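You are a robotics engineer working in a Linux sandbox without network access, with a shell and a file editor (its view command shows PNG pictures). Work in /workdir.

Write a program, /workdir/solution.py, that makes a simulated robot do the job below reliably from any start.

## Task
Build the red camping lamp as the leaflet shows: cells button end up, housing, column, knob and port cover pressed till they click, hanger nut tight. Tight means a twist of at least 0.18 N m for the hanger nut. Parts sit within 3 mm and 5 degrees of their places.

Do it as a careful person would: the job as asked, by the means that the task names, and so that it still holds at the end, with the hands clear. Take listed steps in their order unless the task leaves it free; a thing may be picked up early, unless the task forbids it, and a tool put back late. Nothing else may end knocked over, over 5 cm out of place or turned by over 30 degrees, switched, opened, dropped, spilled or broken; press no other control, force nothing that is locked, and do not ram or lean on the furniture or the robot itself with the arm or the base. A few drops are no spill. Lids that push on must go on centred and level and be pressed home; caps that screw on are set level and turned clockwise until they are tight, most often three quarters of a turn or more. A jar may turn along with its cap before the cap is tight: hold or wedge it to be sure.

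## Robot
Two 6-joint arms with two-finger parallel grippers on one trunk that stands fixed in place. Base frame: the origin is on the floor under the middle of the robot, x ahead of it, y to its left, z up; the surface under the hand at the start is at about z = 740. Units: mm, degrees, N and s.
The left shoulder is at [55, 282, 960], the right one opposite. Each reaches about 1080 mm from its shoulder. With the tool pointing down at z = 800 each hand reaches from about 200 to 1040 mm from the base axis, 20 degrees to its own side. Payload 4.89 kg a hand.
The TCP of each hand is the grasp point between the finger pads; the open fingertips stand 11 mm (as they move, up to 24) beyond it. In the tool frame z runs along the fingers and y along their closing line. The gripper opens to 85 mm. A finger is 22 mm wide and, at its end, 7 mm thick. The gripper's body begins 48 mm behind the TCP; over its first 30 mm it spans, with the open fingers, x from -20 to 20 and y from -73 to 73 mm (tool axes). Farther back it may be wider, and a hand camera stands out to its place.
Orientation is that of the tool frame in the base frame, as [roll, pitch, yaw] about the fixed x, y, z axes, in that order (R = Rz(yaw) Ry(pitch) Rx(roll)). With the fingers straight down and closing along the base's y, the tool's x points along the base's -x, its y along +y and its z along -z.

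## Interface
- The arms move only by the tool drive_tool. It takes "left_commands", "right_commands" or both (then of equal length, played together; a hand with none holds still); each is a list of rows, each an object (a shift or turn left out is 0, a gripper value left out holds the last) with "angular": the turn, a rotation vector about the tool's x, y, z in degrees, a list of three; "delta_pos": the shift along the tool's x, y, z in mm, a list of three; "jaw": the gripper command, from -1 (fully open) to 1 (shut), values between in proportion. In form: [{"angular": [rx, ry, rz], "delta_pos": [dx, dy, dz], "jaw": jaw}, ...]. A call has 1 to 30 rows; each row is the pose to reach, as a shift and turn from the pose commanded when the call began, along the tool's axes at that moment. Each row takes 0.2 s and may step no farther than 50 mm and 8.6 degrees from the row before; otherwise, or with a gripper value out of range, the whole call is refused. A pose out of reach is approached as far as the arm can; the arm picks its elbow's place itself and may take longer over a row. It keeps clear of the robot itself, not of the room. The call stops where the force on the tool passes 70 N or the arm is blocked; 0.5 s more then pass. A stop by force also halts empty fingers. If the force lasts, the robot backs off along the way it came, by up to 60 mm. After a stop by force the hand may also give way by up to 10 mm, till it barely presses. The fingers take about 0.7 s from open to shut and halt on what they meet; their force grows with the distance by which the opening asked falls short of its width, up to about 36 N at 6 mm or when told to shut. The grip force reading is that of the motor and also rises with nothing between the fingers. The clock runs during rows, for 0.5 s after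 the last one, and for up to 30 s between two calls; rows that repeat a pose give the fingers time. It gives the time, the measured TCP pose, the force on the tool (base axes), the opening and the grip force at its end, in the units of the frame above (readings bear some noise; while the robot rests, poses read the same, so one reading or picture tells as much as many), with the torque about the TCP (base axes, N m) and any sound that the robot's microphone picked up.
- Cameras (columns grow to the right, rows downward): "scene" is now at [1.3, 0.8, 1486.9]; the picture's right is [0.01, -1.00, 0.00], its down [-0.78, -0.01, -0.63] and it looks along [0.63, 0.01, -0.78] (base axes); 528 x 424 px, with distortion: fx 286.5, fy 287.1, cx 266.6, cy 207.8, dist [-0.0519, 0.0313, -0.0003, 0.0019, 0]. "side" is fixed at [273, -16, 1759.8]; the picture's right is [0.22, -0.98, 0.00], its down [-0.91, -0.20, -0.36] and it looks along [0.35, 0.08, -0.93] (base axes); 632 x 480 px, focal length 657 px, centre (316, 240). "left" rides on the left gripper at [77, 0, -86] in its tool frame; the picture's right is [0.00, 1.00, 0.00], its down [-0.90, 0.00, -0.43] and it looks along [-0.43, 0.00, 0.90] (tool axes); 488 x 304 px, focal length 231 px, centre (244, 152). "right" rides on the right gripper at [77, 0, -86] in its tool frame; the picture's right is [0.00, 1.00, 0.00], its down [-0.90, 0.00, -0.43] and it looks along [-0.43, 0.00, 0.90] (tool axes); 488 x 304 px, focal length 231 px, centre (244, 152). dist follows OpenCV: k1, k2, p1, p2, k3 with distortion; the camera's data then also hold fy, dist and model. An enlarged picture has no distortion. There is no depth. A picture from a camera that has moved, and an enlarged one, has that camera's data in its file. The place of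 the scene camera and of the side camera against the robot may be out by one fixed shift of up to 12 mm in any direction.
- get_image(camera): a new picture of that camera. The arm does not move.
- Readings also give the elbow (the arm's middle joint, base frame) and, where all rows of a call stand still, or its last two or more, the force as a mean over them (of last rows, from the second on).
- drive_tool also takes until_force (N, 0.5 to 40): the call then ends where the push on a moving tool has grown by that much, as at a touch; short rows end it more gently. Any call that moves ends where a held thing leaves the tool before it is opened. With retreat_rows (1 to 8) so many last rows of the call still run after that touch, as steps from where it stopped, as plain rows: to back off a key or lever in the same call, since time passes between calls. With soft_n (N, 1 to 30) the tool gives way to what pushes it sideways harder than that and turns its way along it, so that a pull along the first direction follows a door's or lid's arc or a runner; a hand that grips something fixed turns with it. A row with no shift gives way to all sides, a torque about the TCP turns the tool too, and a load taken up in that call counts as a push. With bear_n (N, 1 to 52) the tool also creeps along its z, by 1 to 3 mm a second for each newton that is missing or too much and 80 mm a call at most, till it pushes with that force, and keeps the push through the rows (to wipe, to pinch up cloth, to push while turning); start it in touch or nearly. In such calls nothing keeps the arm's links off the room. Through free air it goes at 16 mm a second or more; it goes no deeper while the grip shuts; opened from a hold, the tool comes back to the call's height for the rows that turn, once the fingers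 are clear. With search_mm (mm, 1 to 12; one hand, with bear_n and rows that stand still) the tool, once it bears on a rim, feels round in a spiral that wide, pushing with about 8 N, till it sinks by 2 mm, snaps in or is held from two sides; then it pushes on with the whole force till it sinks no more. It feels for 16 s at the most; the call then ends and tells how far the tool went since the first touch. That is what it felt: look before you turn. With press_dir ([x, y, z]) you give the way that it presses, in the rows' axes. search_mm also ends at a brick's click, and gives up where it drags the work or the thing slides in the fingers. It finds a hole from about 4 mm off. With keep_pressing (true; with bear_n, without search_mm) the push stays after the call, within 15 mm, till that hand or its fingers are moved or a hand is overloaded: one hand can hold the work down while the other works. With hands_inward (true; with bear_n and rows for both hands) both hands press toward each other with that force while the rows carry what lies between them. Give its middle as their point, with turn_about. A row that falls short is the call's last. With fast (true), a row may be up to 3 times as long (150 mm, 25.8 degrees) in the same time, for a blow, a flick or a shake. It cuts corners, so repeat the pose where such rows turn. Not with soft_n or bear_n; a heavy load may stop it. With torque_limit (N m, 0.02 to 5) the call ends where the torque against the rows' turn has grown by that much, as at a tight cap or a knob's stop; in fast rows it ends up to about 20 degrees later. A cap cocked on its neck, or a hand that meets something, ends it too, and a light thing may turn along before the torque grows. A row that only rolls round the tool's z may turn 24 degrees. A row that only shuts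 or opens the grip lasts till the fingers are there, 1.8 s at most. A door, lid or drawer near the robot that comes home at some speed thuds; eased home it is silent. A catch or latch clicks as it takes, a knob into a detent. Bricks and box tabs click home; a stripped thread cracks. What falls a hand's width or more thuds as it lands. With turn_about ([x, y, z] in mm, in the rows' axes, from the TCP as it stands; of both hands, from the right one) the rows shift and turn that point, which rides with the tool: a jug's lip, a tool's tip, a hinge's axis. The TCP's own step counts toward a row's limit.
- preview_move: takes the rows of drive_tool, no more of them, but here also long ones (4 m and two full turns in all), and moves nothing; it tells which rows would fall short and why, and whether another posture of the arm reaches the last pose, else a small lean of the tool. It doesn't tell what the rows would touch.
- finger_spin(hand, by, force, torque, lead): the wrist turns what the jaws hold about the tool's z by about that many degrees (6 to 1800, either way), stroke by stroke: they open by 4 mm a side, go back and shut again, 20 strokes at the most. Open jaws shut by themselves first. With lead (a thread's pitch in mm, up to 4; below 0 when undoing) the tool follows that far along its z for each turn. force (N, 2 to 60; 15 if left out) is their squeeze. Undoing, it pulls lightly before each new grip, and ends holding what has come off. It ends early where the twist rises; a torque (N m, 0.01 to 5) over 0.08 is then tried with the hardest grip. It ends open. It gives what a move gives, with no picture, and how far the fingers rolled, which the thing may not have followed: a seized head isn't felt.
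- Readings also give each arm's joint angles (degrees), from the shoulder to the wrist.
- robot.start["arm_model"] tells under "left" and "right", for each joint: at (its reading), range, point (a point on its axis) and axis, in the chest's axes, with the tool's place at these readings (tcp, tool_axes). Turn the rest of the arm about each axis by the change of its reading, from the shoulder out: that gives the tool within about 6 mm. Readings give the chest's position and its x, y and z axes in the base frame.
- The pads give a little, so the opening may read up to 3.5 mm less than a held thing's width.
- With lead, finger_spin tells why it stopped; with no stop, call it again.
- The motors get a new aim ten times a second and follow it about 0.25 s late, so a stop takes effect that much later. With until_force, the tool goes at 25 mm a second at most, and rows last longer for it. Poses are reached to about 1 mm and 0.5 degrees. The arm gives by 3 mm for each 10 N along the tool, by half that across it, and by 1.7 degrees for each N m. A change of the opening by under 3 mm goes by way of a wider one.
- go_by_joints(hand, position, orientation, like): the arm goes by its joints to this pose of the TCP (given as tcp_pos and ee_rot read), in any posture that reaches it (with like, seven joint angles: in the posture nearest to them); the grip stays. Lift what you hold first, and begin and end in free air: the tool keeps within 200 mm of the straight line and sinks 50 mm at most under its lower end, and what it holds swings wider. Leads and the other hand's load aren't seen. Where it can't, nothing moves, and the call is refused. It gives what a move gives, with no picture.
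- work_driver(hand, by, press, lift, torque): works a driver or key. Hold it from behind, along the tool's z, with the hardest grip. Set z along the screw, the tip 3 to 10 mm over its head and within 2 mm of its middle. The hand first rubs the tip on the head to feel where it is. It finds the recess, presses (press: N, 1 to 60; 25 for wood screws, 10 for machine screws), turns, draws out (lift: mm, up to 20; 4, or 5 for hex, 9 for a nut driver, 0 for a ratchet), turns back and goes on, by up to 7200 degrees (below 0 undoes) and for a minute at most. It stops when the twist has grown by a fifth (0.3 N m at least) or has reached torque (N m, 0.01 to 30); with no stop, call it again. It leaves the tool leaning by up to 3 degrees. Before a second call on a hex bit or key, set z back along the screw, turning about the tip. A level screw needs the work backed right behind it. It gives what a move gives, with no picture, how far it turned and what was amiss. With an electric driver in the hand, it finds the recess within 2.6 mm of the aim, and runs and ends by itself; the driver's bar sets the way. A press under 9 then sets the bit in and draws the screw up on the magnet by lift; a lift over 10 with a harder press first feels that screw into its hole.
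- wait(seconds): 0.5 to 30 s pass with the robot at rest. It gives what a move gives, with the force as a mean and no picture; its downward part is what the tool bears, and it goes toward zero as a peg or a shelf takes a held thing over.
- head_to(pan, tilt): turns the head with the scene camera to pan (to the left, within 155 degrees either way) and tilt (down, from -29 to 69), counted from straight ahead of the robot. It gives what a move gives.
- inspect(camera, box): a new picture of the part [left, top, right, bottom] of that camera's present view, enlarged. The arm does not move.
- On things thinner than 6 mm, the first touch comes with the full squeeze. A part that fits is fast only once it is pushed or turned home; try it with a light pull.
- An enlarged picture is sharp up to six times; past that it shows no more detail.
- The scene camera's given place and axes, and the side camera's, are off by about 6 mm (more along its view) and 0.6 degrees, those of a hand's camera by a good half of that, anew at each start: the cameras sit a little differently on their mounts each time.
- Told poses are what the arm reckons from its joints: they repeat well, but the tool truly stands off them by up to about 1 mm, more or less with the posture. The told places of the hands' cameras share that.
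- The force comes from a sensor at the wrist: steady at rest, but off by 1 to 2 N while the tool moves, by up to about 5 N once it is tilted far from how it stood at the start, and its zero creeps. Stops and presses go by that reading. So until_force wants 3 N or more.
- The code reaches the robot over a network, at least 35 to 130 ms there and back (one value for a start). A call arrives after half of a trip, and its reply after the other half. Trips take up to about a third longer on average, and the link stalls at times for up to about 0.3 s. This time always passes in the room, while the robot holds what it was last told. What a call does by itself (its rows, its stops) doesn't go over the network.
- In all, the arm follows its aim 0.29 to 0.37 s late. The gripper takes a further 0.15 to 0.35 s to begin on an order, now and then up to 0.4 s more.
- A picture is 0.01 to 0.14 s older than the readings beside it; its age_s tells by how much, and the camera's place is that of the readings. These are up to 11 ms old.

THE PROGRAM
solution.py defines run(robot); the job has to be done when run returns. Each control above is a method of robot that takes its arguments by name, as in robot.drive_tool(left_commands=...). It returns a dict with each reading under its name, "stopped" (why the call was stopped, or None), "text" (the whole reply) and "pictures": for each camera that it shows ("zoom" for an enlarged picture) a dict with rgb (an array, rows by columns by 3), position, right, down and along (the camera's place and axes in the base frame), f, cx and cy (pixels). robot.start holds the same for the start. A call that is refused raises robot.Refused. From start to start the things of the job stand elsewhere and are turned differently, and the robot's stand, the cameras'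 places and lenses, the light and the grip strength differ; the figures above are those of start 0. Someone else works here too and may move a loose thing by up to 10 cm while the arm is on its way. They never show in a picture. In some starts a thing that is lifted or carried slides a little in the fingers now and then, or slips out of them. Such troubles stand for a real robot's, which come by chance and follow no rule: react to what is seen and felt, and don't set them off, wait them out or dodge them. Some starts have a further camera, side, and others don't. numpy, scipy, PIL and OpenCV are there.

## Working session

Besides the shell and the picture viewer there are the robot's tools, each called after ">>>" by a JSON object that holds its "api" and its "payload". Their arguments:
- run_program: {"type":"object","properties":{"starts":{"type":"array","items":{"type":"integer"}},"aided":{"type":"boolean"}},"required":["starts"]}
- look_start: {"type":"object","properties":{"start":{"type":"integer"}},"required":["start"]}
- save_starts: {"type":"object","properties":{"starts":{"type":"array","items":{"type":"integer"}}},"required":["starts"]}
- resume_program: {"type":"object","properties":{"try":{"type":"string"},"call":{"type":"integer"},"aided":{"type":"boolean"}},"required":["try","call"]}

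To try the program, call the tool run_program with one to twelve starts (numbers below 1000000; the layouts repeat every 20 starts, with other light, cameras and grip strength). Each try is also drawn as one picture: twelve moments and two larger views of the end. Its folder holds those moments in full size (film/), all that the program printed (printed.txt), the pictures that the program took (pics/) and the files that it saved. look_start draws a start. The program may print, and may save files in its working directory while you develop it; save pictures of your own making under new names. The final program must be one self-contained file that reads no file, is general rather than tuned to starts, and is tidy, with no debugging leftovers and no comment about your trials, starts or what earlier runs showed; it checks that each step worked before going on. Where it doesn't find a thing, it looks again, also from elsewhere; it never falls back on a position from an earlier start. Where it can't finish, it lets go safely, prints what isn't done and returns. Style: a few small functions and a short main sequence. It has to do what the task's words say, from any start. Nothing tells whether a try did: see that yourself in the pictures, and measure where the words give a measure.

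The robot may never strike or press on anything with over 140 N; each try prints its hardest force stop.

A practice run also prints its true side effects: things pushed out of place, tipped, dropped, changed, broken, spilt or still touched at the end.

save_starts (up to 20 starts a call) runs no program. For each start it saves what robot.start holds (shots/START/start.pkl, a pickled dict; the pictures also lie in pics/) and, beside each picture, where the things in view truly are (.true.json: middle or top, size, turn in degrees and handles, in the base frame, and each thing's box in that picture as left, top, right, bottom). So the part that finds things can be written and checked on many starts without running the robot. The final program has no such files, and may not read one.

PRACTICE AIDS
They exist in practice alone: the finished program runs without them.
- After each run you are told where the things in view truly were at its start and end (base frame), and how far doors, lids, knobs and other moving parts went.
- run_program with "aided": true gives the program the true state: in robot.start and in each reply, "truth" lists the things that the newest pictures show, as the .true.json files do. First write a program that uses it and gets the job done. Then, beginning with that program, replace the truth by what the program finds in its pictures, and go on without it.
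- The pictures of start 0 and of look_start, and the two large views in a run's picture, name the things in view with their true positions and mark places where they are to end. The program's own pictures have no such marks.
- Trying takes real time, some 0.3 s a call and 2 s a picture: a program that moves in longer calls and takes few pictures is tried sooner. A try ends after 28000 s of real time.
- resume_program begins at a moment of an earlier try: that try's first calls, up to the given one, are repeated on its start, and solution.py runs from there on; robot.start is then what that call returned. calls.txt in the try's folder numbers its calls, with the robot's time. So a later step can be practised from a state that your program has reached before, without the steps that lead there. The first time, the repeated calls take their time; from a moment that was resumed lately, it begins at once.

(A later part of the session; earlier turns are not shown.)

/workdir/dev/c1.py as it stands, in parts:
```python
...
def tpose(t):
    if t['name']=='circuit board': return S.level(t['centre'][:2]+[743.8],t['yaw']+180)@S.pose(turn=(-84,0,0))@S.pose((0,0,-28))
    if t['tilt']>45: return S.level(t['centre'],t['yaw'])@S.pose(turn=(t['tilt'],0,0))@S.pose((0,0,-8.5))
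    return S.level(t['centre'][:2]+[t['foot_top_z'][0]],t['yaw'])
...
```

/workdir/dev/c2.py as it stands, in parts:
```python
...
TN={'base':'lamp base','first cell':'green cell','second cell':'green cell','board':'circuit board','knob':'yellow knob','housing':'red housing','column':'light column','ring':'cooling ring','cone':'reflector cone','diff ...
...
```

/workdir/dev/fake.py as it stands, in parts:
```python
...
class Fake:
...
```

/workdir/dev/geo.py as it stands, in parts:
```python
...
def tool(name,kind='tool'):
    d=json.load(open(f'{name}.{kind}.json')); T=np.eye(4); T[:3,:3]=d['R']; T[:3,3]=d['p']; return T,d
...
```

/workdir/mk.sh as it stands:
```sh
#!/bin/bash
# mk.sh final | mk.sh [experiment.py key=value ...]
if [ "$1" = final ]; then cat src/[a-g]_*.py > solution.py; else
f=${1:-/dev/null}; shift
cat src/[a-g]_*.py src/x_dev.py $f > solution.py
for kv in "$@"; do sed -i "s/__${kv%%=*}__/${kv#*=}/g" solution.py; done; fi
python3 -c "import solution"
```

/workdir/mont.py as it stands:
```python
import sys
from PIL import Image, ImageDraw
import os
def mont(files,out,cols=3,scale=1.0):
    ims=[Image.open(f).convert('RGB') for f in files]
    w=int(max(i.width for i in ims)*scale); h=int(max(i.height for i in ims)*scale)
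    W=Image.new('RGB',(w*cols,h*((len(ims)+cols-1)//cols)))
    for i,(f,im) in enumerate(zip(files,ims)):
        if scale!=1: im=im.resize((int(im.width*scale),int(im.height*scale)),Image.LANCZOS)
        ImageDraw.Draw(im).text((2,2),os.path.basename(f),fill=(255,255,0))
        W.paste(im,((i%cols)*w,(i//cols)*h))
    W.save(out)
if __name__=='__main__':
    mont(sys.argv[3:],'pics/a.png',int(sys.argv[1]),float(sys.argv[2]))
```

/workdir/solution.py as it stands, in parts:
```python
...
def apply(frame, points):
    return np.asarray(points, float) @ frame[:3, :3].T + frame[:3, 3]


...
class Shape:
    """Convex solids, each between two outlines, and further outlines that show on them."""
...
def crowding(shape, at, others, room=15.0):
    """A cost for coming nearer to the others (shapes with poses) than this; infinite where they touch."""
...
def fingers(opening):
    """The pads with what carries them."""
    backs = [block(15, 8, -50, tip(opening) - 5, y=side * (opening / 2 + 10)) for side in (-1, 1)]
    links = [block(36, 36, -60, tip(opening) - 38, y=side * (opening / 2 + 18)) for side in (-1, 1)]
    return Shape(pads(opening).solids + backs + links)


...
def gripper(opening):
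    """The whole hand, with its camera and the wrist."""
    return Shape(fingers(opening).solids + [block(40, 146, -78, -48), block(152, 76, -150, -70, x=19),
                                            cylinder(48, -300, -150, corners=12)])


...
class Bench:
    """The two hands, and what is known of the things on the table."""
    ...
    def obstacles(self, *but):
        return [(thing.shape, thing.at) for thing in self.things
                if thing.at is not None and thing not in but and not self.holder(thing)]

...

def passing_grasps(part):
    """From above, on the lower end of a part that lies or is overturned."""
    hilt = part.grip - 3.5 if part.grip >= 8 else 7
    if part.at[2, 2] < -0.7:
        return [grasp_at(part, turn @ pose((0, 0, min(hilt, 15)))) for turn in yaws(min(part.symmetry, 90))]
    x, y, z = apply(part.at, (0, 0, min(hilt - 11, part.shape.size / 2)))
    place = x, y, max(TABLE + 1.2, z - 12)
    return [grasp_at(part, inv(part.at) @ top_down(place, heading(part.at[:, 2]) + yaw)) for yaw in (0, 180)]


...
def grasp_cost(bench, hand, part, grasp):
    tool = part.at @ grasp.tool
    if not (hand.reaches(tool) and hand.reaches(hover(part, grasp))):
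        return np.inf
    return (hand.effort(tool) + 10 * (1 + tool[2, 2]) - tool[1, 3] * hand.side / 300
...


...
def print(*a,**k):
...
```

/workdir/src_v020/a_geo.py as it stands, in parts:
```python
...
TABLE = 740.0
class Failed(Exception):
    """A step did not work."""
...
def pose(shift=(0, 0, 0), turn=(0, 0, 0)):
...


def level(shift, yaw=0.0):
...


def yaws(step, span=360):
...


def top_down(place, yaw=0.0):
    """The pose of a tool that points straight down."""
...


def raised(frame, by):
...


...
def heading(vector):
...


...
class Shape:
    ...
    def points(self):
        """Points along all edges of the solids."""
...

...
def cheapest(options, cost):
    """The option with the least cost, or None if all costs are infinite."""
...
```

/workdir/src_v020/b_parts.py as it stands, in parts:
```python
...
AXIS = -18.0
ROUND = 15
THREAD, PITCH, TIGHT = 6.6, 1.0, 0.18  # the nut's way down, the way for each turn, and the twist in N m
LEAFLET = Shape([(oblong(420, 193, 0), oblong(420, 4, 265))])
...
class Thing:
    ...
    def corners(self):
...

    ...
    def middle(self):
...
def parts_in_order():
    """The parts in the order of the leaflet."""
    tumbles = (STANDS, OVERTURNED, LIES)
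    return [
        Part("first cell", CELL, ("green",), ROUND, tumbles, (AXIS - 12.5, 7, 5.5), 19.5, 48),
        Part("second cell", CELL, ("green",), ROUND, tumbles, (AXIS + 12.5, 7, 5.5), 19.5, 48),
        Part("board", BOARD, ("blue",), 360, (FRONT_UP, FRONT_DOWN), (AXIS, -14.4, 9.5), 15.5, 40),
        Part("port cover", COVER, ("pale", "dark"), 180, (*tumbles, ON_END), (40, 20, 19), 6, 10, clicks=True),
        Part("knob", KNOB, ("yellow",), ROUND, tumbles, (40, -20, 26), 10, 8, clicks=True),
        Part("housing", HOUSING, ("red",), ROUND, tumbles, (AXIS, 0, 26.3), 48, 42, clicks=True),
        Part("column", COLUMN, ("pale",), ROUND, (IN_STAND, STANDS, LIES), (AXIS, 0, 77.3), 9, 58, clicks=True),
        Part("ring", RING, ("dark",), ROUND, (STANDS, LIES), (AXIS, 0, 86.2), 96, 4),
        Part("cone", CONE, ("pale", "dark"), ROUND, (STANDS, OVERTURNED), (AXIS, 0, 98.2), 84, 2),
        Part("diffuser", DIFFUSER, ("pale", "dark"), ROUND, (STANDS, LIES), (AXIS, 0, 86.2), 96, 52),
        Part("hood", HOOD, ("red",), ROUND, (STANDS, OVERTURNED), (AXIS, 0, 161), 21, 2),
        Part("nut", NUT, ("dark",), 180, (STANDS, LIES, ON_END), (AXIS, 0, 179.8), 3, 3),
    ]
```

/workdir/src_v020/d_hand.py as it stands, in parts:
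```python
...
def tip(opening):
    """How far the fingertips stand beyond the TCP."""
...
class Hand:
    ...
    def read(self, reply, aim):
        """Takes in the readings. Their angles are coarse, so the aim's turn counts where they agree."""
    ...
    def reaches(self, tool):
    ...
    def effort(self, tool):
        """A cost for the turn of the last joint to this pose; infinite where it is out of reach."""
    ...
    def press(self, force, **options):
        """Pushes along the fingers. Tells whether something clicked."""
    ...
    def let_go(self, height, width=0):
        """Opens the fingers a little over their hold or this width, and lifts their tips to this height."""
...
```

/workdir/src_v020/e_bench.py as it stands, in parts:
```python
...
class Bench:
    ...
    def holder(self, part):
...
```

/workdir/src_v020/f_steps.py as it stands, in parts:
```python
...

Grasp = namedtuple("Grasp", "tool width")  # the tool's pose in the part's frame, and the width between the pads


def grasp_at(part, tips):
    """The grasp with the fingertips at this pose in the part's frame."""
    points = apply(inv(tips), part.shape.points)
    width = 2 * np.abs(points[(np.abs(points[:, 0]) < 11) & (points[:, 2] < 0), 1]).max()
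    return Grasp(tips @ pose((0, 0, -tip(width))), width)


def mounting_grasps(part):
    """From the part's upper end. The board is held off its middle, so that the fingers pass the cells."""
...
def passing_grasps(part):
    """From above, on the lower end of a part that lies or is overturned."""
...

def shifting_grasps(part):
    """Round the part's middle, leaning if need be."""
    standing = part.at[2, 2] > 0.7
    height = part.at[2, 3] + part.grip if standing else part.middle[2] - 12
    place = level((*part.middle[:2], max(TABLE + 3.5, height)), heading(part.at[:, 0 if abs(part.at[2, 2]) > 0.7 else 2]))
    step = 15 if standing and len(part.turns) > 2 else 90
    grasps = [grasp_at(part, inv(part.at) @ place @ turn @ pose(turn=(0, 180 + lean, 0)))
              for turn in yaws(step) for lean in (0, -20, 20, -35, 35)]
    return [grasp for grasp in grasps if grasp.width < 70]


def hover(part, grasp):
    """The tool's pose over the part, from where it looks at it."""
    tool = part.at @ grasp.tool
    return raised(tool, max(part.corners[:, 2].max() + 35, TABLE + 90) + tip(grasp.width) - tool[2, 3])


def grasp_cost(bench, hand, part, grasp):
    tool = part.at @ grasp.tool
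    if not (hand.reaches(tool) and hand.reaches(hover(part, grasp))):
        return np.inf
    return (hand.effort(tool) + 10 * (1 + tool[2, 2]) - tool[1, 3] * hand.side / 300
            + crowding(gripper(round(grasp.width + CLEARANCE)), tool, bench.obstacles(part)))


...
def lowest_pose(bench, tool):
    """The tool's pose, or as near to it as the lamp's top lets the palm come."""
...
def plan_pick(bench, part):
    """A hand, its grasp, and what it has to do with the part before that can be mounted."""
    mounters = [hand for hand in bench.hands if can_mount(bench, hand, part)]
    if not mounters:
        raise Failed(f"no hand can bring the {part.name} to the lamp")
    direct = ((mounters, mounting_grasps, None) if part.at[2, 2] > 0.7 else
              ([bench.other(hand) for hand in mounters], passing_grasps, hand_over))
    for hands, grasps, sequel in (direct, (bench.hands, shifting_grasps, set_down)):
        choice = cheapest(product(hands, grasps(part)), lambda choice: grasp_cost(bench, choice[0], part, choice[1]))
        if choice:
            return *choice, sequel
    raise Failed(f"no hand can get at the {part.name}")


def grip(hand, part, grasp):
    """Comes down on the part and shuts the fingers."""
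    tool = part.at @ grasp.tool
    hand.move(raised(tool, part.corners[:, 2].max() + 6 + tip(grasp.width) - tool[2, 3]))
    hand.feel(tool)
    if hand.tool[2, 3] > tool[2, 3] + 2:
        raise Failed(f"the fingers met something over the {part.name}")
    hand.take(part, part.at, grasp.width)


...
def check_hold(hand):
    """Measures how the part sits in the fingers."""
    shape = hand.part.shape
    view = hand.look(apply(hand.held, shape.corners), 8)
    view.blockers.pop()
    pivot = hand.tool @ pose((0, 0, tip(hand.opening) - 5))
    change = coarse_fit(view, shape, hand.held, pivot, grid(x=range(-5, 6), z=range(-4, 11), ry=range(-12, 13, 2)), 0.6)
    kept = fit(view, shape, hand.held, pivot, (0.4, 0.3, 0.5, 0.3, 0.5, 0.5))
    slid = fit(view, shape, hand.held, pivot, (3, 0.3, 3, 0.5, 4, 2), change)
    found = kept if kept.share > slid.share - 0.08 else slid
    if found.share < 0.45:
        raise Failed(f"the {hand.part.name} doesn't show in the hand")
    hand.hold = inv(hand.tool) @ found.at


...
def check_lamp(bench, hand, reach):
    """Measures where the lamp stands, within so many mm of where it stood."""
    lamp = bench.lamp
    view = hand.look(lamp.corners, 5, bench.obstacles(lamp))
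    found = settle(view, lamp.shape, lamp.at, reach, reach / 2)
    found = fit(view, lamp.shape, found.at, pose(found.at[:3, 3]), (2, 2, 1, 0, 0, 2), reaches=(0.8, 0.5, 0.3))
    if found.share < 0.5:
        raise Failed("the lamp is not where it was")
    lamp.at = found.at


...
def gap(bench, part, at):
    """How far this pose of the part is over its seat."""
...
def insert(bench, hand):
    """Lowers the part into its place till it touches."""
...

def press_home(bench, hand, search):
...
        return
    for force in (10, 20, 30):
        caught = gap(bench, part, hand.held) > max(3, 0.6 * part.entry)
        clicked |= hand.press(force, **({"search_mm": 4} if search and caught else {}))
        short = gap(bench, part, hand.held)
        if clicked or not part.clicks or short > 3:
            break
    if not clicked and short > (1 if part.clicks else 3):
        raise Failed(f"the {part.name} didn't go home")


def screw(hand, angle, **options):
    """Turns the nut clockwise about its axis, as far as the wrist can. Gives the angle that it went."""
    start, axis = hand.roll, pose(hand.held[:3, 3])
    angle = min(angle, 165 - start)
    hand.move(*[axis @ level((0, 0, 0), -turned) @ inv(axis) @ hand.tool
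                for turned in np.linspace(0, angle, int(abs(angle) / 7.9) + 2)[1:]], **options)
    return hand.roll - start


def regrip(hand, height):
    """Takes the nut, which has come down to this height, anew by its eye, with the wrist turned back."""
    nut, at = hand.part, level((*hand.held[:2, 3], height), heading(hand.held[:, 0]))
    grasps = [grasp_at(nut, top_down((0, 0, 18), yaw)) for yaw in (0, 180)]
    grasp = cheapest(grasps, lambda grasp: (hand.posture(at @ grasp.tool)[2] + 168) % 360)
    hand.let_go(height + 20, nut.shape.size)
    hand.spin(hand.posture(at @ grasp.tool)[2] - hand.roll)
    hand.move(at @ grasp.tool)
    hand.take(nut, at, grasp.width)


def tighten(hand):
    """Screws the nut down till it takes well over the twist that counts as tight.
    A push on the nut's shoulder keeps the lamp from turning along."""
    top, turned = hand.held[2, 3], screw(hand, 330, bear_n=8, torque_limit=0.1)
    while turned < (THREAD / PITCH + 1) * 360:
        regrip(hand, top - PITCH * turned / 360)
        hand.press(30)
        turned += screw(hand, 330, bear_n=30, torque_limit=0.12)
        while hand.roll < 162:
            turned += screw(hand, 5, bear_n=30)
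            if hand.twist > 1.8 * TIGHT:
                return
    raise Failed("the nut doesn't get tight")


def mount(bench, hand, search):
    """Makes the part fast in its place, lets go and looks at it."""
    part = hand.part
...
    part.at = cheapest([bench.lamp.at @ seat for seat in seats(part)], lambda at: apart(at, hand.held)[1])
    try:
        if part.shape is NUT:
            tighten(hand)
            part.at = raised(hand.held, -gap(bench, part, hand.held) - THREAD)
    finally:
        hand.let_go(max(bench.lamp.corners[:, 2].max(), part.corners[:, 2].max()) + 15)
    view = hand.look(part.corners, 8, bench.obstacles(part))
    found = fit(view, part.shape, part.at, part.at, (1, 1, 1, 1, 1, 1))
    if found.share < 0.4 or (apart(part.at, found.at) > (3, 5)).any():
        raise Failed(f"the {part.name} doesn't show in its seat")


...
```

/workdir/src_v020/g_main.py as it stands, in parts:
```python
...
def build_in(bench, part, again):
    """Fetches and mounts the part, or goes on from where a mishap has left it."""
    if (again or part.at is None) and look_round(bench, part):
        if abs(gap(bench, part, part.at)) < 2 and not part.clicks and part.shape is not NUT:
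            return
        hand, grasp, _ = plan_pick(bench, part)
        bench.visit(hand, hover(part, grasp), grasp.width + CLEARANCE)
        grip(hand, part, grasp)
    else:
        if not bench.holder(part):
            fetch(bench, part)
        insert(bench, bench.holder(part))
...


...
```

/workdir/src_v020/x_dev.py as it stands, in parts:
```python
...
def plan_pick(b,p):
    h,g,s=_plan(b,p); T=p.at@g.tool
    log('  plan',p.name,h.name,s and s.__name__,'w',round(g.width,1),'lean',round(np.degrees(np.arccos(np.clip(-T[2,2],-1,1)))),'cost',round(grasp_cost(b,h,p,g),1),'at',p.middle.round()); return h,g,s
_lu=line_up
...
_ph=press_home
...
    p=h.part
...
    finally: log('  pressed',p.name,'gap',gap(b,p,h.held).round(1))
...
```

View /workdir/pics/a.png

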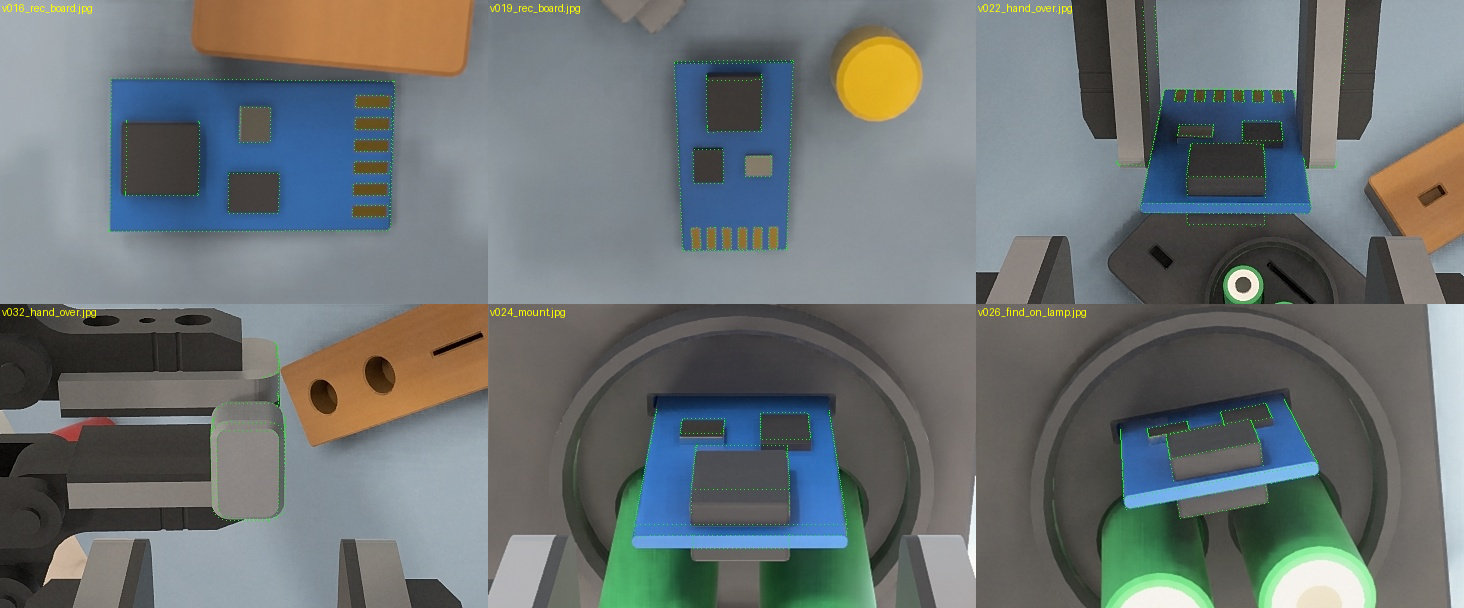

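```bash
cd /workdir && for r in 60 53 54 58; do echo == $r; sed -n '/plan nut/,$p' runs/020_start$r/log.txt | grep -E "fit|lined|pressed|until_force|Mz 0\.[2-9]|torque grew|bear_n': 8" | sed -e "s/stopped in row.*force on the tool changed.*/touch/" -e 's/stopped in row.*torque grew.*/TORQUE/' -e 's/  */ /g' | cut -c1-150 | tail -17; done
```

```text
== 60
 513.8 r move {'until_force': 4} [432.6 -85.3 765.2] err [-0.3 -0. 11.6] roll -12 F [ 0. 0.5 -0.3] Mz 0.01 w 27.9 touch
 528.6 r move {'until_force': 4} [440. -79.7 766.3] err [0.4 0.3 0. ] roll -10 F [-0.1 0.3 0. ] Mz 0.03 w 36.9 
 539.9 fit check_hold change [-0.13 -0.13 0.02] [ 0.1 -0.1 -0.1] share 0.77 216
 539.9 fit check_hold change [-0.16 -0.14 -0.07] [ 0.1 -0.3 -0.1] share 0.76 211
 539.9 fit check_lamp change [0.02 0.02 0.16] [-0. -0. -0.] share 0.75 351
 543.9 lined up nut gap 6.0 err [0.61 0.19] hold [ 0.26 0.03 26.32] [ -68.7 -166.2 0.1] lamp [639.36 1.04 740.61] [ 0. 0. -151.6]
 545.4 r move {'until_force': 4} [655.2 8.9 945. ] err [-0.4 -0.9 6.3] roll -168 F [-0.9 -0.9 1.6] Mz 0.04 w 27.9 touch
 547.4 pressed nut gap -1.8
 552.2 r move {'bear_n': 8, 'torque_limit': 0.1} [655.6 9.2 944.5] err [ 0.1 0.3 -0.4] roll -11 F [-1.4 -0.9 7.9] Mz 0.05 w 27.9 
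 556.9 r move {'bear_n': 8, 'torque_limit': 0.1} [655.2 9. 944. ] err [ 0. 0.3 -0.9] roll 146 F [-1.5 -0.7 6.4] Mz 0.07 w 27.9 
 558.3 r move {'bear_n': 8, 'torque_limit': 0.1} [655.1 9. 943.9] err [-0. 0.3 -1. ] roll 162 F [-1.6 -1.3 9. ] Mz 0.06 w 27.9 
 736.1 r move {'bear_n': 30, 'torque_limit': 0.12} [657.1 9.9 953.7] err [-0.4 -0.2 -0.5] roll 140 F [-3. 0. 3.8] Mz -0.06 w 6.1 TORQUE
 738.5 r move {'bear_n': 30} [656.9 10.1 953.6] err [-0.2 0. 0. ] roll 150 F [-4.1 0.2 29.7] Mz 0.23 w 6.1 
 739.6 r move {'bear_n': 30} [656.8 10.1 953.5] err [-0.1 0. -0.1] roll 154 F [-4.5 0. 29.4] Mz 0.27 w 6.1 
 740.8 r move {'bear_n': 30} [656.9 10.2 953.5] err [0.1 0.1 0. ] roll 159 F [-5.9 -1.1 31.3] Mz 0.32 w 6.1 
 742.0 r move {'bear_n': 30} [656.8 10.3 953.5] err [-0.1 0.1 0. ] roll 164 F [-4.7 -0.8 29.2] Mz 0.37 w 6.1 
 746.2 fit mount change [ 0.11 0.86 -1.15] [-0.3 0.7 0.5] share 0.98 388
== 53
 541.4 r move {'until_force': 4} [ 411.1 -332.9 766.5] err [0.4 0.7 0.2] roll 1 F [-0.4 -0.5 1.6] Mz 0.01 w 38.1 
 555.8 fit check_hold change [ 0.18 -0.78 0.57] [ 0. 0.1 -0. ] share 0.87 278
 555.8 fit check_hold change [ 0.24 -0.76 0.76] [-0. 0.3 -0. ] share 0.87 278
 555.8 fit check_lamp change [-0.03 0. -0.58] [-0. 0. -0.] share 0.63 182
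 559.9 lined up nut gap 6.2 err [ 0.07 -0.04] hold [ 0.18 0.01 25.87] [127.2 127.3 0.2] lamp [508.97 17.08 741.01] [ 0. -0. -178.1]
 561.4 r move {'until_force': 4} [526.8 17.9 945.5] err [0. 0.3 6.8] roll -166 F [-0.1 0.5 2. ] Mz 0.01 w 28.1 touch
 563.3 pressed nut gap -1.3
 568.5 r move {'bear_n': 8, 'torque_limit': 0.1} [527.4 18.4 944.9] err [ 0.1 0.1 -0.5] roll -9 F [-0.5 0.8 7.5] Mz 0.02 w 28.1 
 573.3 r move {'bear_n': 8, 'torque_limit': 0.1} [527.2 17.9 944.7] err [ 0.2 -0.1 -0.7] roll 149 F [-1.4 -0.5 7.3] Mz 0.01 w 28.1 
 574.7 r move {'bear_n': 8, 'torque_limit': 0.1} [526.9 18.1 944.6] err [-0. 0. -0.8] roll 164 F [-0.4 -0.4 6.7] Mz 0.01 w 28.1 
 748.3 r move {'bear_n': 30, 'torque_limit': 0.12} [530.4 20.3 952.4] err [ 0.6 -0.6 -2.6] roll 98 F [-0.7 -0.8 1.1] Mz -0.09 w 5.9 TORQUE
 751.9 r move {'bear_n': 30} [530.8 20.6 952.2] err [-0.1 -0.2 0. ] roll 112 F [-2.8 -4.6 29.3] Mz 0.25 w 5.9 
 753.1 r move {'bear_n': 30} [530.9 20.6 952.2] err [ 0. -0. 0.] roll 117 F [-2.5 -4.1 30. ] Mz 0.3 w 5.9 
 754.2 r move {'bear_n': 30} [531.1 20.6 952.1] err [ 0.1 -0. -0.1] roll 122 F [-4.1 -5.6 29.8] Mz 0.36 w 6.5 
 758.0 fit mount change [-0.49 -0.15 -0.14] [0. 0.4 1.1] share 0.89 363
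== 54
 523.0 r move {'until_force': 4} [ 608.6 -104.3 765.9] err [ 0.8 0.2 -0.4] roll 38 F [-0.6 0.4 -0.1] Mz 0.02 w 36.4 
 535.5 fit check_hold change [ 0.33 -0.38 0.53] [ 0.1 -0.1 -0.2] share 0.76 206
 535.5 fit check_hold change [ 0.42 -0.36 0.69] [ 0.1 0. -0.4] share 0.76 201
 535.5 fit check_lamp change [0.13 0.03 0.47] [-0. 0. 0.] share 0.62 194
 539.7 lined up nut gap 5.7 err [-0.21 0.37] hold [ 1. 0.01 25.43] [ -68.5 -166.3 -0.1] lamp [715.73 40.56 740.77] [ 0. 0. -124.2]
 541.1 r move {'until_force': 4} [725.1 55. 945.1] err [ 0.4 -0.7 7.1] roll -165 F [-0.8 -0.5 0.8] Mz 0.02 w 28.1 touch
 543.1 pressed nut gap -1.0
 547.9 r move {'bear_n': 8, 'torque_limit': 0.1} [726.7 56.3 944.6] err [-0.2 0.7 -0.4] roll -8 F [ 0.8 -0.9 6.5] Mz 0.04 w 28.1 
 552.6 r move {'bear_n': 8, 'torque_limit': 0.1} [725.4 54.7 944. ] err [-0.1 0.3 -1. ] roll 149 F [-1. -3.6 7.3] Mz 0.03 w 28.1 
 554.0 r move {'bear_n': 8, 'torque_limit': 0.1} [725.1 54.9 943.9] err [-0.2 0.4 -1.1] roll 165 F [-1.7 -2.9 8.9] Mz 0.04 w 28.1 
 728.5 r move {'bear_n': 30, 'torque_limit': 0.12} [727.5 55.2 955.1] err [ 0.8 -0.8 -0.8] roll 151 F [-1.8 -0.9 2.9] Mz -0.15 w 6.0 TORQUE
 729.7 r move {'bear_n': 30} [727.4 55.3 955. ] err [-0.1 0.1 -0.1] roll 155 F [-2.7 -0.8 21.3] Mz 0.22 w 6.0 
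 731.0 r move {'bear_n': 30} [727.3 55.3 955. ] err [-0.1 -0.1 -0. ] roll 160 F [-3.6 -1.4 28.8] Mz 0.29 w 6.0 
 732.2 r move {'bear_n': 30} [727.3 55.4 955. ] err [-0. 0. 0.] roll 165 F [-4.1 -1.4 30.5] Mz 0.36 w 6.0 
 736.0 fit mount change [-0.78 0.04 -0.51] [-0.2 0.4 0.4] share 0.99 434
== 58
 605.8 r move {'until_force': 4} [ 528.7 -144.6 766.1] err [0.1 0.3 0. ] roll -8 F [0.2 0.3 0.5] Mz 0.02 w 36.0 
 616.8 fit check_hold change [-0.41 0.43 0.01] [-0.2 -0.4 1.4] share 0.8 223
 616.8 fit check_hold change [-0.46 0.43 -0.14] [-0.2 -0.6 1.9] share 0.81 227
 616.8 fit check_lamp change [0.16 0.12 1.68] [-0. 0. -0.] share 0.56 92
 621.0 lined up nut gap 6.5 err [ 0.01 -0.25] hold [-0.31 -0.63 26.42] [-144. -107.6 0.6] lamp [ 803.65 -126.71 741.47] [ -0. -0. -177.7]
 622.6 r move {'until_force': 4} [ 821.9 -126.2 944.2] err [-0.1 0.8 4.5] roll -154 F [0. 0.6 1.6] Mz 0.0 w 27.6 touch
 624.6 pressed nut gap -3.6
 631.4 r move {'bear_n': 8, 'torque_limit': 0.1} [ 822.5 -126.1 944. ] err [ 1.5 -1.3 -0.1] roll 2 F [ 4. -0.5 6.6] Mz 0.04 w 27.6 
 636.2 r move {'bear_n': 8, 'torque_limit': 0.1} [ 822. -126.4 943.2] err [-0.5 -0.8 -0.9] roll 157 F [-1.8 0.3 7.6] Mz 0.05 w 27.6 
 637.4 r move {'bear_n': 8, 'torque_limit': 0.1} [ 821.9 -126.4 943.2] err [-0.5 -0.7 -0.9] roll 165 F [-1.3 0.4 7.7] Mz 0.03 w 27.6 
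 819.8 r move {'bear_n': 30, 'torque_limit': 0.12} [ 825. -125.9 951.7] err [ 0.7 -0.8 -0.2] roll 91 F [-0.5 -1.8 3.8] Mz -0.09 w 6.0 TORQUE
 822.2 r move {'bear_n': 30} [ 825.2 -126.1 951.6] err [0. 0. 0.] roll 101 F [-4.3 -5. 28.6] Mz 0.2 w 6.0 
 823.4 r move {'bear_n': 30} [ 825.2 -126. 951.6] err [-0.1 0.1 0. ] roll 105 F [-4.7 -5.5 30.4] Mz 0.23 w 6.0 
 824.5 r move {'bear_n': 30} [ 825.2 -125.8 951.5] err [-0.1 0.2 -0.1] roll 110 F [-4.6 -4.5 28.4] Mz 0.29 w 6.0 
 825.7 r move {'bear_n': 30} [ 825.2 -126. 951.5] err [-0.1 -0.2 0. ] roll 115 F [-4.5 -3.1 30.6] Mz 0.37 w 6.0 
 829.8 fit mount change [-0.95 -0.65 -2.48] [ 0.9 -0.5 0.6] share 0.95 349
```

```bash
cd /workdir && python3 mont.py 4 0.95 $(for r in 60 53 54 58; do ls runs/020_start$r/v*check_lamp.jpg | tail -1; done) $(for r in 60 53 54 58; do ls runs/020_start$r/v*mount.jpg | tail -1; done)
```

```text
(no output)
```

View /workdir/pics/a.png

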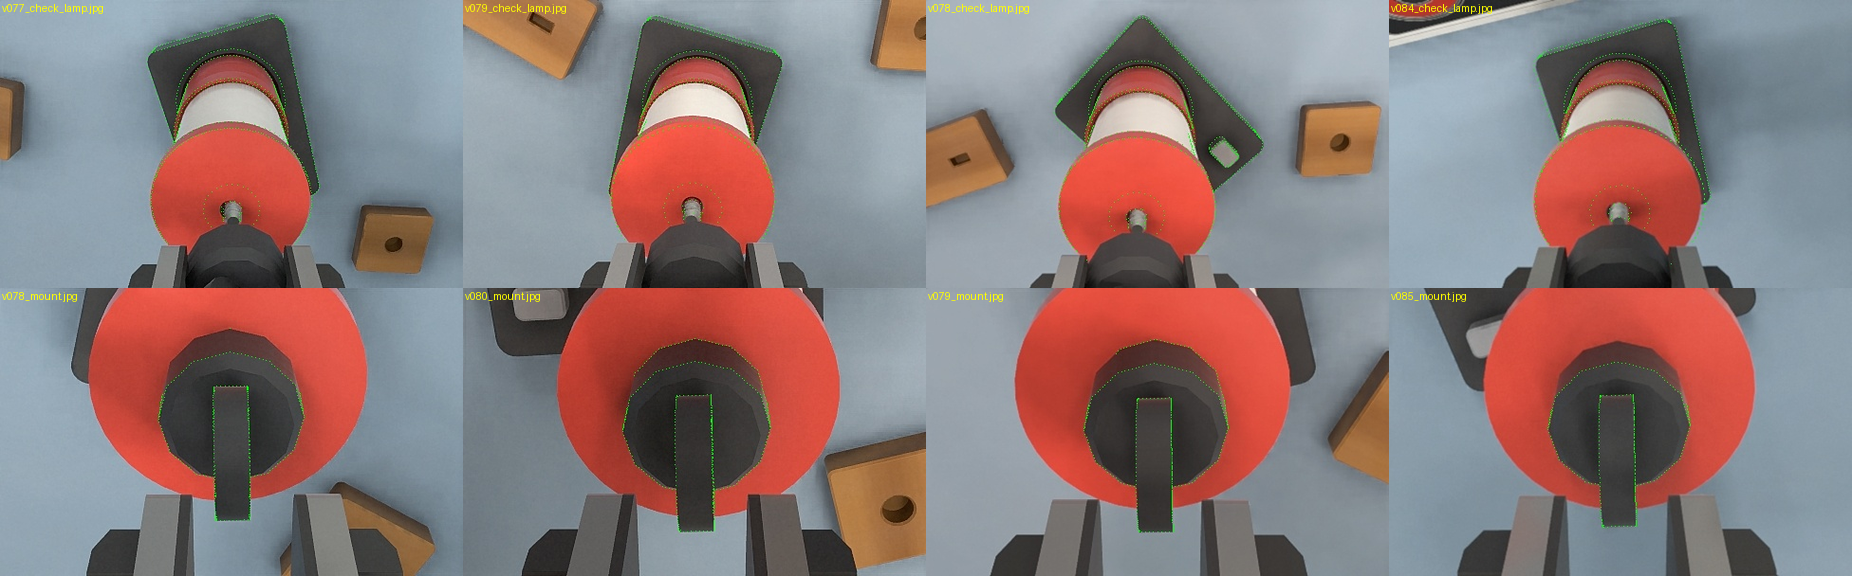

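```bash
cd /workdir && cat > dev/ed.py <<'E'
def sub(path, old, new):
    path='/workdir/src/'+path
    s=open(path).read(); assert s.count(old)==1,(path,old[:50],s.count(old)); open(path,'w').write(s.replace(old,new))
E
python3 - <<'E'
import sys; sys.path.insert(0,'dev')
from ed import sub
sub('f_steps.py','''Grasp = namedtuple("Grasp", "tool width")  # the tool's pose in the part's frame, and the width between the pads
''','''# The tool's pose in the part's frame, the width between the pads, and how far these reach over the part.
Grasp = namedtuple("Grasp", "tool width depth")
''')
sub('f_steps.py','''    width = 2 * np.abs(points[(np.abs(points[:, 0]) < 11) & (points[:, 2] < 0), 1]).max()
    return Grasp(tips @ pose((0, 0, -tip(width))), width)
''','''    points = points[(np.abs(points[:, 0]) < 11) & (points[:, 2] < 0)]
    half = np.abs(points[:, 1]).max(initial=0)
    depth = min(-points[side * points[:, 1] > half - 1.5, 2].min(initial=0) for side in (-1, 1))
    return Grasp(tips @ pose((0, 0, -tip(min(85, 2 * half)))), 2 * half, depth)
''')
s=open('src/f_steps.py').read()
a,b=s.index('def shifting_grasps'),s.index('def hover')
s=s[:a]+'''def shifting_grasps(part):
    """Round the part's middle, or near an end of one that lies; leaning if need be."""
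    standing, lying = part.at[2, 2] > 0.7, abs(part.at[2, 2]) < 0.7
    height = part.at[2, 3] + part.grip if standing else part.middle[2] - 12
    along, end = heading(part.at[:, 2 * lying]), np.ptp(part.shape.corners[:, 2]) / 2 - 7
    places = [level((*part.middle[:2], max(TABLE + 1.2 + abs(lean) / 5.5, height)), along) @ pose((shift, 0, 0))
              @ turn @ pose(turn=(0, 180 + lean, 0))
              for shift in ((0, -end, end) if lying else (0,))
              for turn in yaws(15 if standing and len(part.turns) > 2 else 90) for lean in (0, -20, 20, -35, 35)]
    return [grasp_at(part, inv(part.at) @ place) for place in places]


'''+s[b:]
open('src/f_steps.py','w').write(s)
sub('f_steps.py','''    if not (hand.reaches(tool) and hand.reaches(hover(part, grasp))):
        return np.inf
    return (hand.effort(tool) + 10 * (1 + tool[2, 2]) - tool[1, 3] * hand.side / 300
''','''    if grasp.width > 70 or grasp.depth < 2 or not (hand.reaches(tool) and hand.reaches(hover(part, grasp))):
        return np.inf
    return (hand.effort(tool) + 10 * (1 + tool[2, 2]) - tool[1, 3] * hand.side / 300 + 5 / grasp.depth
''')
s=open('src/f_steps.py').read()
a,b=s.index('def press_home'),s.index('def screw')
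s=s[:a]+'''def press_home(bench, hand):
    """Presses the part into its seat, unless the palm is down at the column, along which it will slide."""
    part, clicked = hand.part, "snap" in hand.reply["text"]
    if lowest_pose(bench, raised(hand.tool, -3))[2, 3] > hand.tool[2, 3] - 2:
        return check_lamp(bench, hand, 3)
    clicked |= hand.press(10)
    if not clicked and gap(bench, part, hand.held) > 3:
        clicked |= hand.press(10, search_mm=3)
    for force in (20, 30):
        if part.clicks and not clicked and gap(bench, part, hand.held) < 3:
            clicked |= hand.press(force)
    if not clicked and not -5 < gap(bench, part, hand.held) < (1 if part.clicks else 3):
        raise Failed(f"the {part.name} didn't go home")


'''+s[b:]
s=s.replace('def mount(bench, hand, search):','def mount(bench, hand):').replace('press_home(bench, hand, search)','press_home(bench, hand)')
s=s.replace('> (3, 5)).any():\n        raise Failed(f"the {part.name} doesn\'t show in its seat")','> (4.5, 6)).any():\n        raise Failed(f"the {part.name} doesn\'t show in its seat")')
s=s.replace('(THREAD / PITCH + 1)','(THREAD / PITCH + 2)').replace('top_down((0, 0, 18), yaw)','top_down((0, 0, 19), yaw)').replace('hand.let_go(height + 20,','hand.let_go(height + 22,')
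s=s.replace('''    if found.share < 0.5:
        raise Failed("the lamp is not''','''    if found.share < 0.45:
        raise Failed("the lamp is not''')
open('src/f_steps.py','w').write(s)
sub('g_main.py','mount(bench, bench.holder(part), search=again)','mount(bench, bench.holder(part))')
sub('b_parts.py','THREAD, PITCH, TIGHT = 6.6,','THREAD, PITCH, TIGHT = 5.7,')
sub('b_parts.py','(AXIS, 0, 179.8), 3, 3)','(AXIS, 0, 178.8), 4, 3)')
sub('x_dev.py','''def press_home(b,h,s):
    p=h.part
    try: _ph(b,h,s)''','''def press_home(b,h):
    p=h.part
    try: _ph(b,h)''')
sub('x_dev.py',"'w',round(g.width,1),","'w',round(g.width,1),'d',round(g.depth,1),")
E
./mk.sh; cat dev/t_fake.py | head -70; python3 dev/t_fake.py 20 33 34 36 38 25 2>&1 | cut -c1-130
```

```text
import sys,time,io; sys.path[:0]=['/workdir','/workdir/dev']
import solution as S, fake, numpy as np, data
from c1 import tpose
from c2 import TN
sets=data.sets(); S._DRAW=False
S.fit=lambda v,s,at,*a,**k:S.Fit(at,1.,100); S.coarse_fit=lambda *a:np.zeros(6); S.recognise=lambda v,t:S.Fit(t.at,1.,100); S.Hand.calibrate=lambda h:None
S.tighten=lambda h:None
S.View.table_points=lambda v:np.zeros((1,3)); S.View.begin_search=lambda v,t:None
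def take(self,part,at,width):
    self.reply[self.name+'_opening']=self.robot.r[self.name+'_opening']=self.opening=width; self.part,self.hold,self.width=part,S.inv(self.tool)@at,width
S.Hand.take=take
def feel(self,goal): self.move(S.raised(goal,8) if sys._getframe(1).f_code.co_name=='insert' and self.part.shape not in(S.RING,S.CONE) else S.raised(goal,12) if sys._getframe(1).f_code.co_name=='set_down' else goal); self.reply['text']='snap'
S.Hand.feel=feel
for s in map(int,sys.argv[1:]):
    def spot(self,views,th):
        if th.at is None:
            t=[t for t in sets[s]['truth'] if t['name']==TN.get(th.name,th.name)][th.name=='second cell']; th.at=tpose(t)
            if t['tilt']>45 and th.name=='port cover': th.at[2,3]+=S.TABLE-th.corners[:,2].min()
    S.Bench.spot=spot
    S._log=io.StringIO(); r=fake.Fake(s%20); t0=time.time(); print('==',s)
    S.run(r); L=S._log.getvalue().split('\n')
    open(f'/tmp/fake{s}.txt','w').write('\n'.join(L))
    print('\n'.join(l for l in L if ' plan ' in l and ('None' not in l and 'board' not in l or float(l.split('cost')[1].split()[0])>3)))
    print('calls',r.n,'t',round(r.r['t']),'cpu',round(time.time()-t0))
== 20
The lamp is built.
 266.4   plan nut right set_down w 28.1 d 7.9 lean 20 cost 1.4 at [ 855. -185.  759.]
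calls 194 t 316 cpu 5
== 33
The lamp is built.
  70.9   plan board left set_down w 30.0 d 3.9 lean 35 cost 5.8 at [606. 306. 746.]
 116.8   plan port cover left hand_over w 11.8 d 7.0 lean 0 cost 1.0 at [620. 162. 746.]
calls 200 t 322 cpu 4
== 34
The lamp is built.
  71.7   plan board left hand_over w 30.0 d 4.1 lean 0 cost 5.5 at [856. 137. 746.]
 106.2   plan port cover right hand_over w 4.4 d 6.5 lean 0 cost 1.1 at [ 659. -118.  748.]
calls 193 t 312 cpu 4
== 36
Mishap: no hand can get at the board.
Mishap: no hand can get at the board.
Mishap: no hand can get at the board.
Mishap: no hand can get at the board.
Mishap: no hand can get at the board.
Not mounted: board, port cover, knob, housing, column, ring, cone, diffuser, hood, nut

calls 105 t 215 cpu 2
== 38
The lamp is built.
  52.9   plan second cell left set_down w 18.3 d 16.3 lean 0 cost 0.1 at [853. 100. 772.]
 179.8   plan housing left set_down w 57.9 d 23.0 lean 0 cost -1.0 at [538. 386. 772.]
calls 202 t 324 cpu 4
== 25
The lamp is built.
  71.7   plan board left hand_over w 30.0 d 4.1 lean 0 cost 10.9 at [762.  -5. 746.]
calls 180 t 285 cpu 3
```

```bash
cd /workdir && cat > dev/t_board.py <<'E'
import sys,io; sys.path[:0]=['/workdir','/workdir/dev']
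import solution as S, fake, numpy as np, data, cv2
from c1 import tpose
from c2 import TN
sets=data.sets(); ims=[]
for s in map(int,sys.argv[1:]):
    b=S.Bench(fake.Fake(s%20))
    for th in b.things:
        ts=[t for t in sets[s]['truth'] if t['name']==TN.get(th.name,th.name)]
        if ts and 'cell'!=th.name[-4:]: th.at=tpose(ts[0])
    p=b.parts[2]; c=p.middle[:2]; im=np.full((400,400,3),255,np.uint8)
    def dr(shape,at,col):
        for so in shape.solids:
            q=(S.apply(at,np.vstack(so))[:,:2]-c)[:,::-1]*-2.5+200; cv2.polylines(im,[cv2.convexHull(q.astype(np.int32))],True,col)
    for sh,at in b.obstacles(p): dr(sh,at,(0,0,0))
    dr(p.shape,p.at,(255,0,0))
    print('==',s)
    for nm,col in (('passing_grasps',(0,160,0)),('shifting_grasps',(0,0,255))):
        r=sorted([(S.grasp_cost(b,h,p,g),i,h.name,g) for h in b.hands for i,g in enumerate(getattr(S,nm)(p))],key=lambda x:x[0])
        for k,(cst,i,hn,g) in enumerate(r[:2]):
            T=p.at@g.tool; print(nm[:4],hn,round(cst,1),'w',round(g.width),'d',round(g.depth,1),'lean',round(np.degrees(np.arccos(-T[2,2].clip(-1,1)))),'tips at',S.apply(g.tool,(0,0,S.tip(g.width))).round(1),'crowd',round(S.crowding(S.gripper(round(g.width+9)),T,b.obstacles(p)),1))
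            if k==0: dr(S.Shape(S.fingers(round(g.width+9)).solids[:4]),T,col)
    cv2.putText(im,str(s),(5,20),0,.6,(0,0,0)); ims.append(im)
cv2.imwrite('pics/a.png',np.hstack(ims))
E
python3 dev/t_board.py 25 33 34 36
```

```text
== 25
pass left 10.9 w 30 d 4.1 lean 0 tips at [ 0.   2.3 25.3] crowd 9.0
pass right 11.0 w 30 d 4.1 lean 0 tips at [ 0.   2.3 25.3] crowd 9.0
shif left 4.5 w 30 d 2.3 lean 0 tips at [0.  0.4 6.8] crowd 1.8
shif right 4.7 w 30 d 2.3 lean 0 tips at [0.  0.4 6.8] crowd 1.8
== 33
pass left inf w 30 d 4.1 lean 0 tips at [ 0.   2.3 25.3] crowd inf
pass left inf w 30 d 4.1 lean 0 tips at [ 0.   2.3 25.3] crowd inf
shif left 5.7 w 30 d 3.9 lean 35 tips at [ 0.  -1.5 49.3] crowd 3.5
shif left 12.5 w 30 d 4.9 lean 20 tips at [ 0.   1.2 49. ] crowd 11.8
== 34
pass left 5.6 w 30 d 4.1 lean 0 tips at [ 0.   2.3 25.3] crowd 3.9
pass left 5.7 w 30 d 4.1 lean 0 tips at [ 0.   2.3 25.3] crowd 3.9
shif left 4.9 w 30 d 2.3 lean 0 tips at [0.  0.4 6.8] crowd 2.3
shif left 5.0 w 30 d 4.4 lean 20 tips at [ 0.   1.2 49. ] crowd 3.0
== 36
pass left inf w 30 d 4.1 lean 0 tips at [-0.   2.3 25.3] crowd inf
pass left inf w 30 d 4.1 lean 0 tips at [-0.   2.3 25.3] crowd inf
shif left inf w 30 d 4.1 lean 0 tips at [ 0.   2.6 27.7] crowd inf
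shif left inf w 30 d 1.3 lean 20 tips at [ 0.  -1.  28.1] crowd inf
```

View /workdir/pics/a.png

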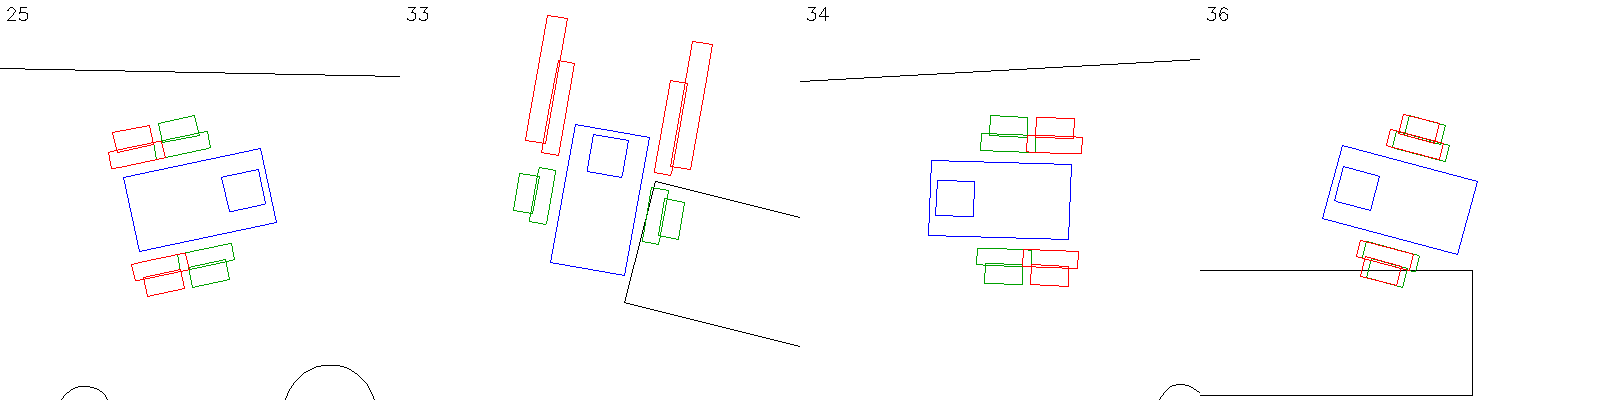

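```bash
cd /workdir && python3 - <<'E'
import sys; sys.path.insert(0,'dev')
from ed import sub
s=open('src/f_steps.py').read()
a,b=s.index('def shifting_grasps'),s.index('def hover')
s=s[:a]+'''def shifting_grasps(part):
    """Leaning if need be; a part that lies may also be taken near an end, or by its highest bit."""
    standing, lying = part.at[2, 2] > 0.7, abs(part.at[2, 2]) < 0.7
    height = part.at[2, 3] + part.grip if standing else part.middle[2] - 12
    end, top = np.ptp(part.shape.corners[:, 2]) / 2 - 5, part.corners[:, 2].max()
    spots = [(0, height)] + lying * list(product((-end, end), (height, top - 3.2)))
    frame = level((*part.middle[:2], 0), heading(part.at[:, 2 * lying]))
    turns = yaws(15 if standing and len(part.turns) > 2 else 90)
    places = [pose((x, 0, max(z, TABLE + 1.2 + abs(lean) / 5.5))) @ turn @ pose(turn=(0, 180 + lean, 0))
              for (x, z), turn, lean in product(spots, turns, (0, -20, 20, -35, 35))]
    return [grasp_at(part, inv(part.at) @ frame @ place) for place in places]


'''+s[b:]
a,b=s.index('    direct = ((mounters'),s.index('def grip(')
s=s[:a]+'''    if part.at[2, 2] > 0.7:
        plans = [*product(mounters, mounting_grasps(part), [None])]
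    else:
        plans = [*product(map(bench.other, mounters), passing_grasps(part), [hand_over])]
    plans += product(bench.hands, shifting_grasps(part), [set_down])
    plan = cheapest(plans, lambda plan: grasp_cost(bench, plan[0], part, plan[1]) + 4 * (plan[2] is set_down))
    if plan is None:
        raise Failed(f"no hand can get at the {part.name}")
    return plan


'''+s[b:]
open('src/f_steps.py','w').write(s)
E
./mk.sh; python3 dev/t_board.py 25 33 34 36; (python3 dev/t_fake.py 20 21 22 23 24 25 26 27 28 29 > /tmp/f1.txt 2>&1 &  python3 dev/t_fake.py 30 31 32 33 34 35 36 37 38 39 > /tmp/f2.txt 2>&1; wait); cat /tmp/f1.txt /tmp/f2.txt | grep -v -E "built|^$" | cut -c1-110 | tr '\n' '|' | sed 's/|==/\n/g; s/  */ /g'
```

```text
== 25
pass left 10.9 w 30 d 4.1 lean 0 tips at [ 0.   2.3 25.3] crowd 9.0
pass right 11.0 w 30 d 4.1 lean 0 tips at [ 0.   2.3 25.3] crowd 9.0
== 20|Traceback (most recent call last):| File "/workdir/dev/t_fake.py", line 21, in <module>| S.run(r); L=S._log.getvalue().split('\n')| ~~~~~^^^| File "/workdir/solution.py", line 1220, in run| persist(partial(build_in, bench, part))| ~~~~~~~^^^^^^^^^^^^^^^^^^^^^^^^^^^^^^^^| File "/workdir/solution.py", line 1196, in persist| return step(attempt > 0)| File "/workdir/solution.py", line 1187, in build_in| fetch(bench, part)| ~~~~~^^^^^^^^^^^^^| File "/workdir/solution.py", line 1019, in fetch| hand, sequel = pick(bench, part)| ~~~~^^^^^^^^^^^^^| File "/workdir/solution.py", line 930, in pick| hand, grasp, sequel = plan_pick(bench, part)| ~~~~~~~~~^^^^^^^^^^^^^| File "/workdir/solution.py", line 1272, in plan_pick| h,g,s=_plan(b,p); T=p.at@g.tool| ~~~~~^^^^^| File "/workdir/solution.py", line 910, in plan_pick| plans += product(bench.hands, shifting_grasps(part), [set_down])| ~~~~~~~~~~~~~~~^^^^^^|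 File "/workdir/solution.py", line 856, in shifting_grasps| spots = [(0, height)] + lying * list(product((-end, end), (height, top - 3.2)))| ~~~~~~^~~~~~~~~~~~~~~~~~~~~~~~~~~~~~~~~~~~~~~~~~~~~~~~~|TypeError: can't multiply sequence by non-int of type 'numpy.bool'
 30|Traceback (most recent call last):| File "/workdir/dev/t_fake.py", line 21, in <module>| S.run(r); L=S._log.getvalue().split('\n')| ~~~~~^^^| File "/workdir/solution.py", line 1220, in run| persist(partial(build_in, bench, part))| ~~~~~~~^^^^^^^^^^^^^^^^^^^^^^^^^^^^^^^^| File "/workdir/solution.py", line 1196, in persist| return step(attempt > 0)| File "/workdir/solution.py", line 1187, in build_in| fetch(bench, part)| ~~~~~^^^^^^^^^^^^^| File "/workdir/solution.py", line 1019, in fetch| hand, sequel = pick(bench, part)| ~~~~^^^^^^^^^^^^^| File "/workdir/solution.py", line 930, in pick| hand, grasp, sequel = plan_pick(bench, part)| ~~~~~~~~~^^^^^^^^^^^^^| File "/workdir/solution.py", line 1272, in plan_pick| h,g,s=_plan(b,p); T=p.at@g.tool| ~~~~~^^^^^| File "/workdir/solution.py", line 910, in plan_pick| plans += product(bench.hands, shifting_grasps(part), [set_down])| ~~~~~~~~~~~~~~~^^^^^^| File "/workdir/solution.py", line 856, in shifting_grasps| spots = [(0, height)] + lying * list(product((-end, end), (height, top - 3.2)))| ~~~~~~^~~~~~~~~~~~~~~~~~~~~~~~~~~~~~~~~~~~~~~~~~~~~~~~~|TypeError: can't multiply sequence by non-int of type 'numpy.bool'|Traceback (most recent call last):
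  File "/workdir/dev/t_board.py", line 19, in <module>
    r=sorted([(S.grasp_cost(b,h,p,g),i,h.name,g) for h in b.hands for i,g in enumerate(getattr(S,nm)(p))],key=lambda x:x[0])
                                                                                       ~~~~~~~~~~~~~^^^
  File "/workdir/solution.py", line 856, in shifting_grasps
    spots = [(0, height)] + lying * list(product((-end, end), (height, top - 3.2)))
                            ~~~~~~^~~~~~~~~~~~~~~~~~~~~~~~~~~~~~~~~~~~~~~~~~~~~~~~~
TypeError: can't multiply sequence by non-int of type 'numpy.bool'
```

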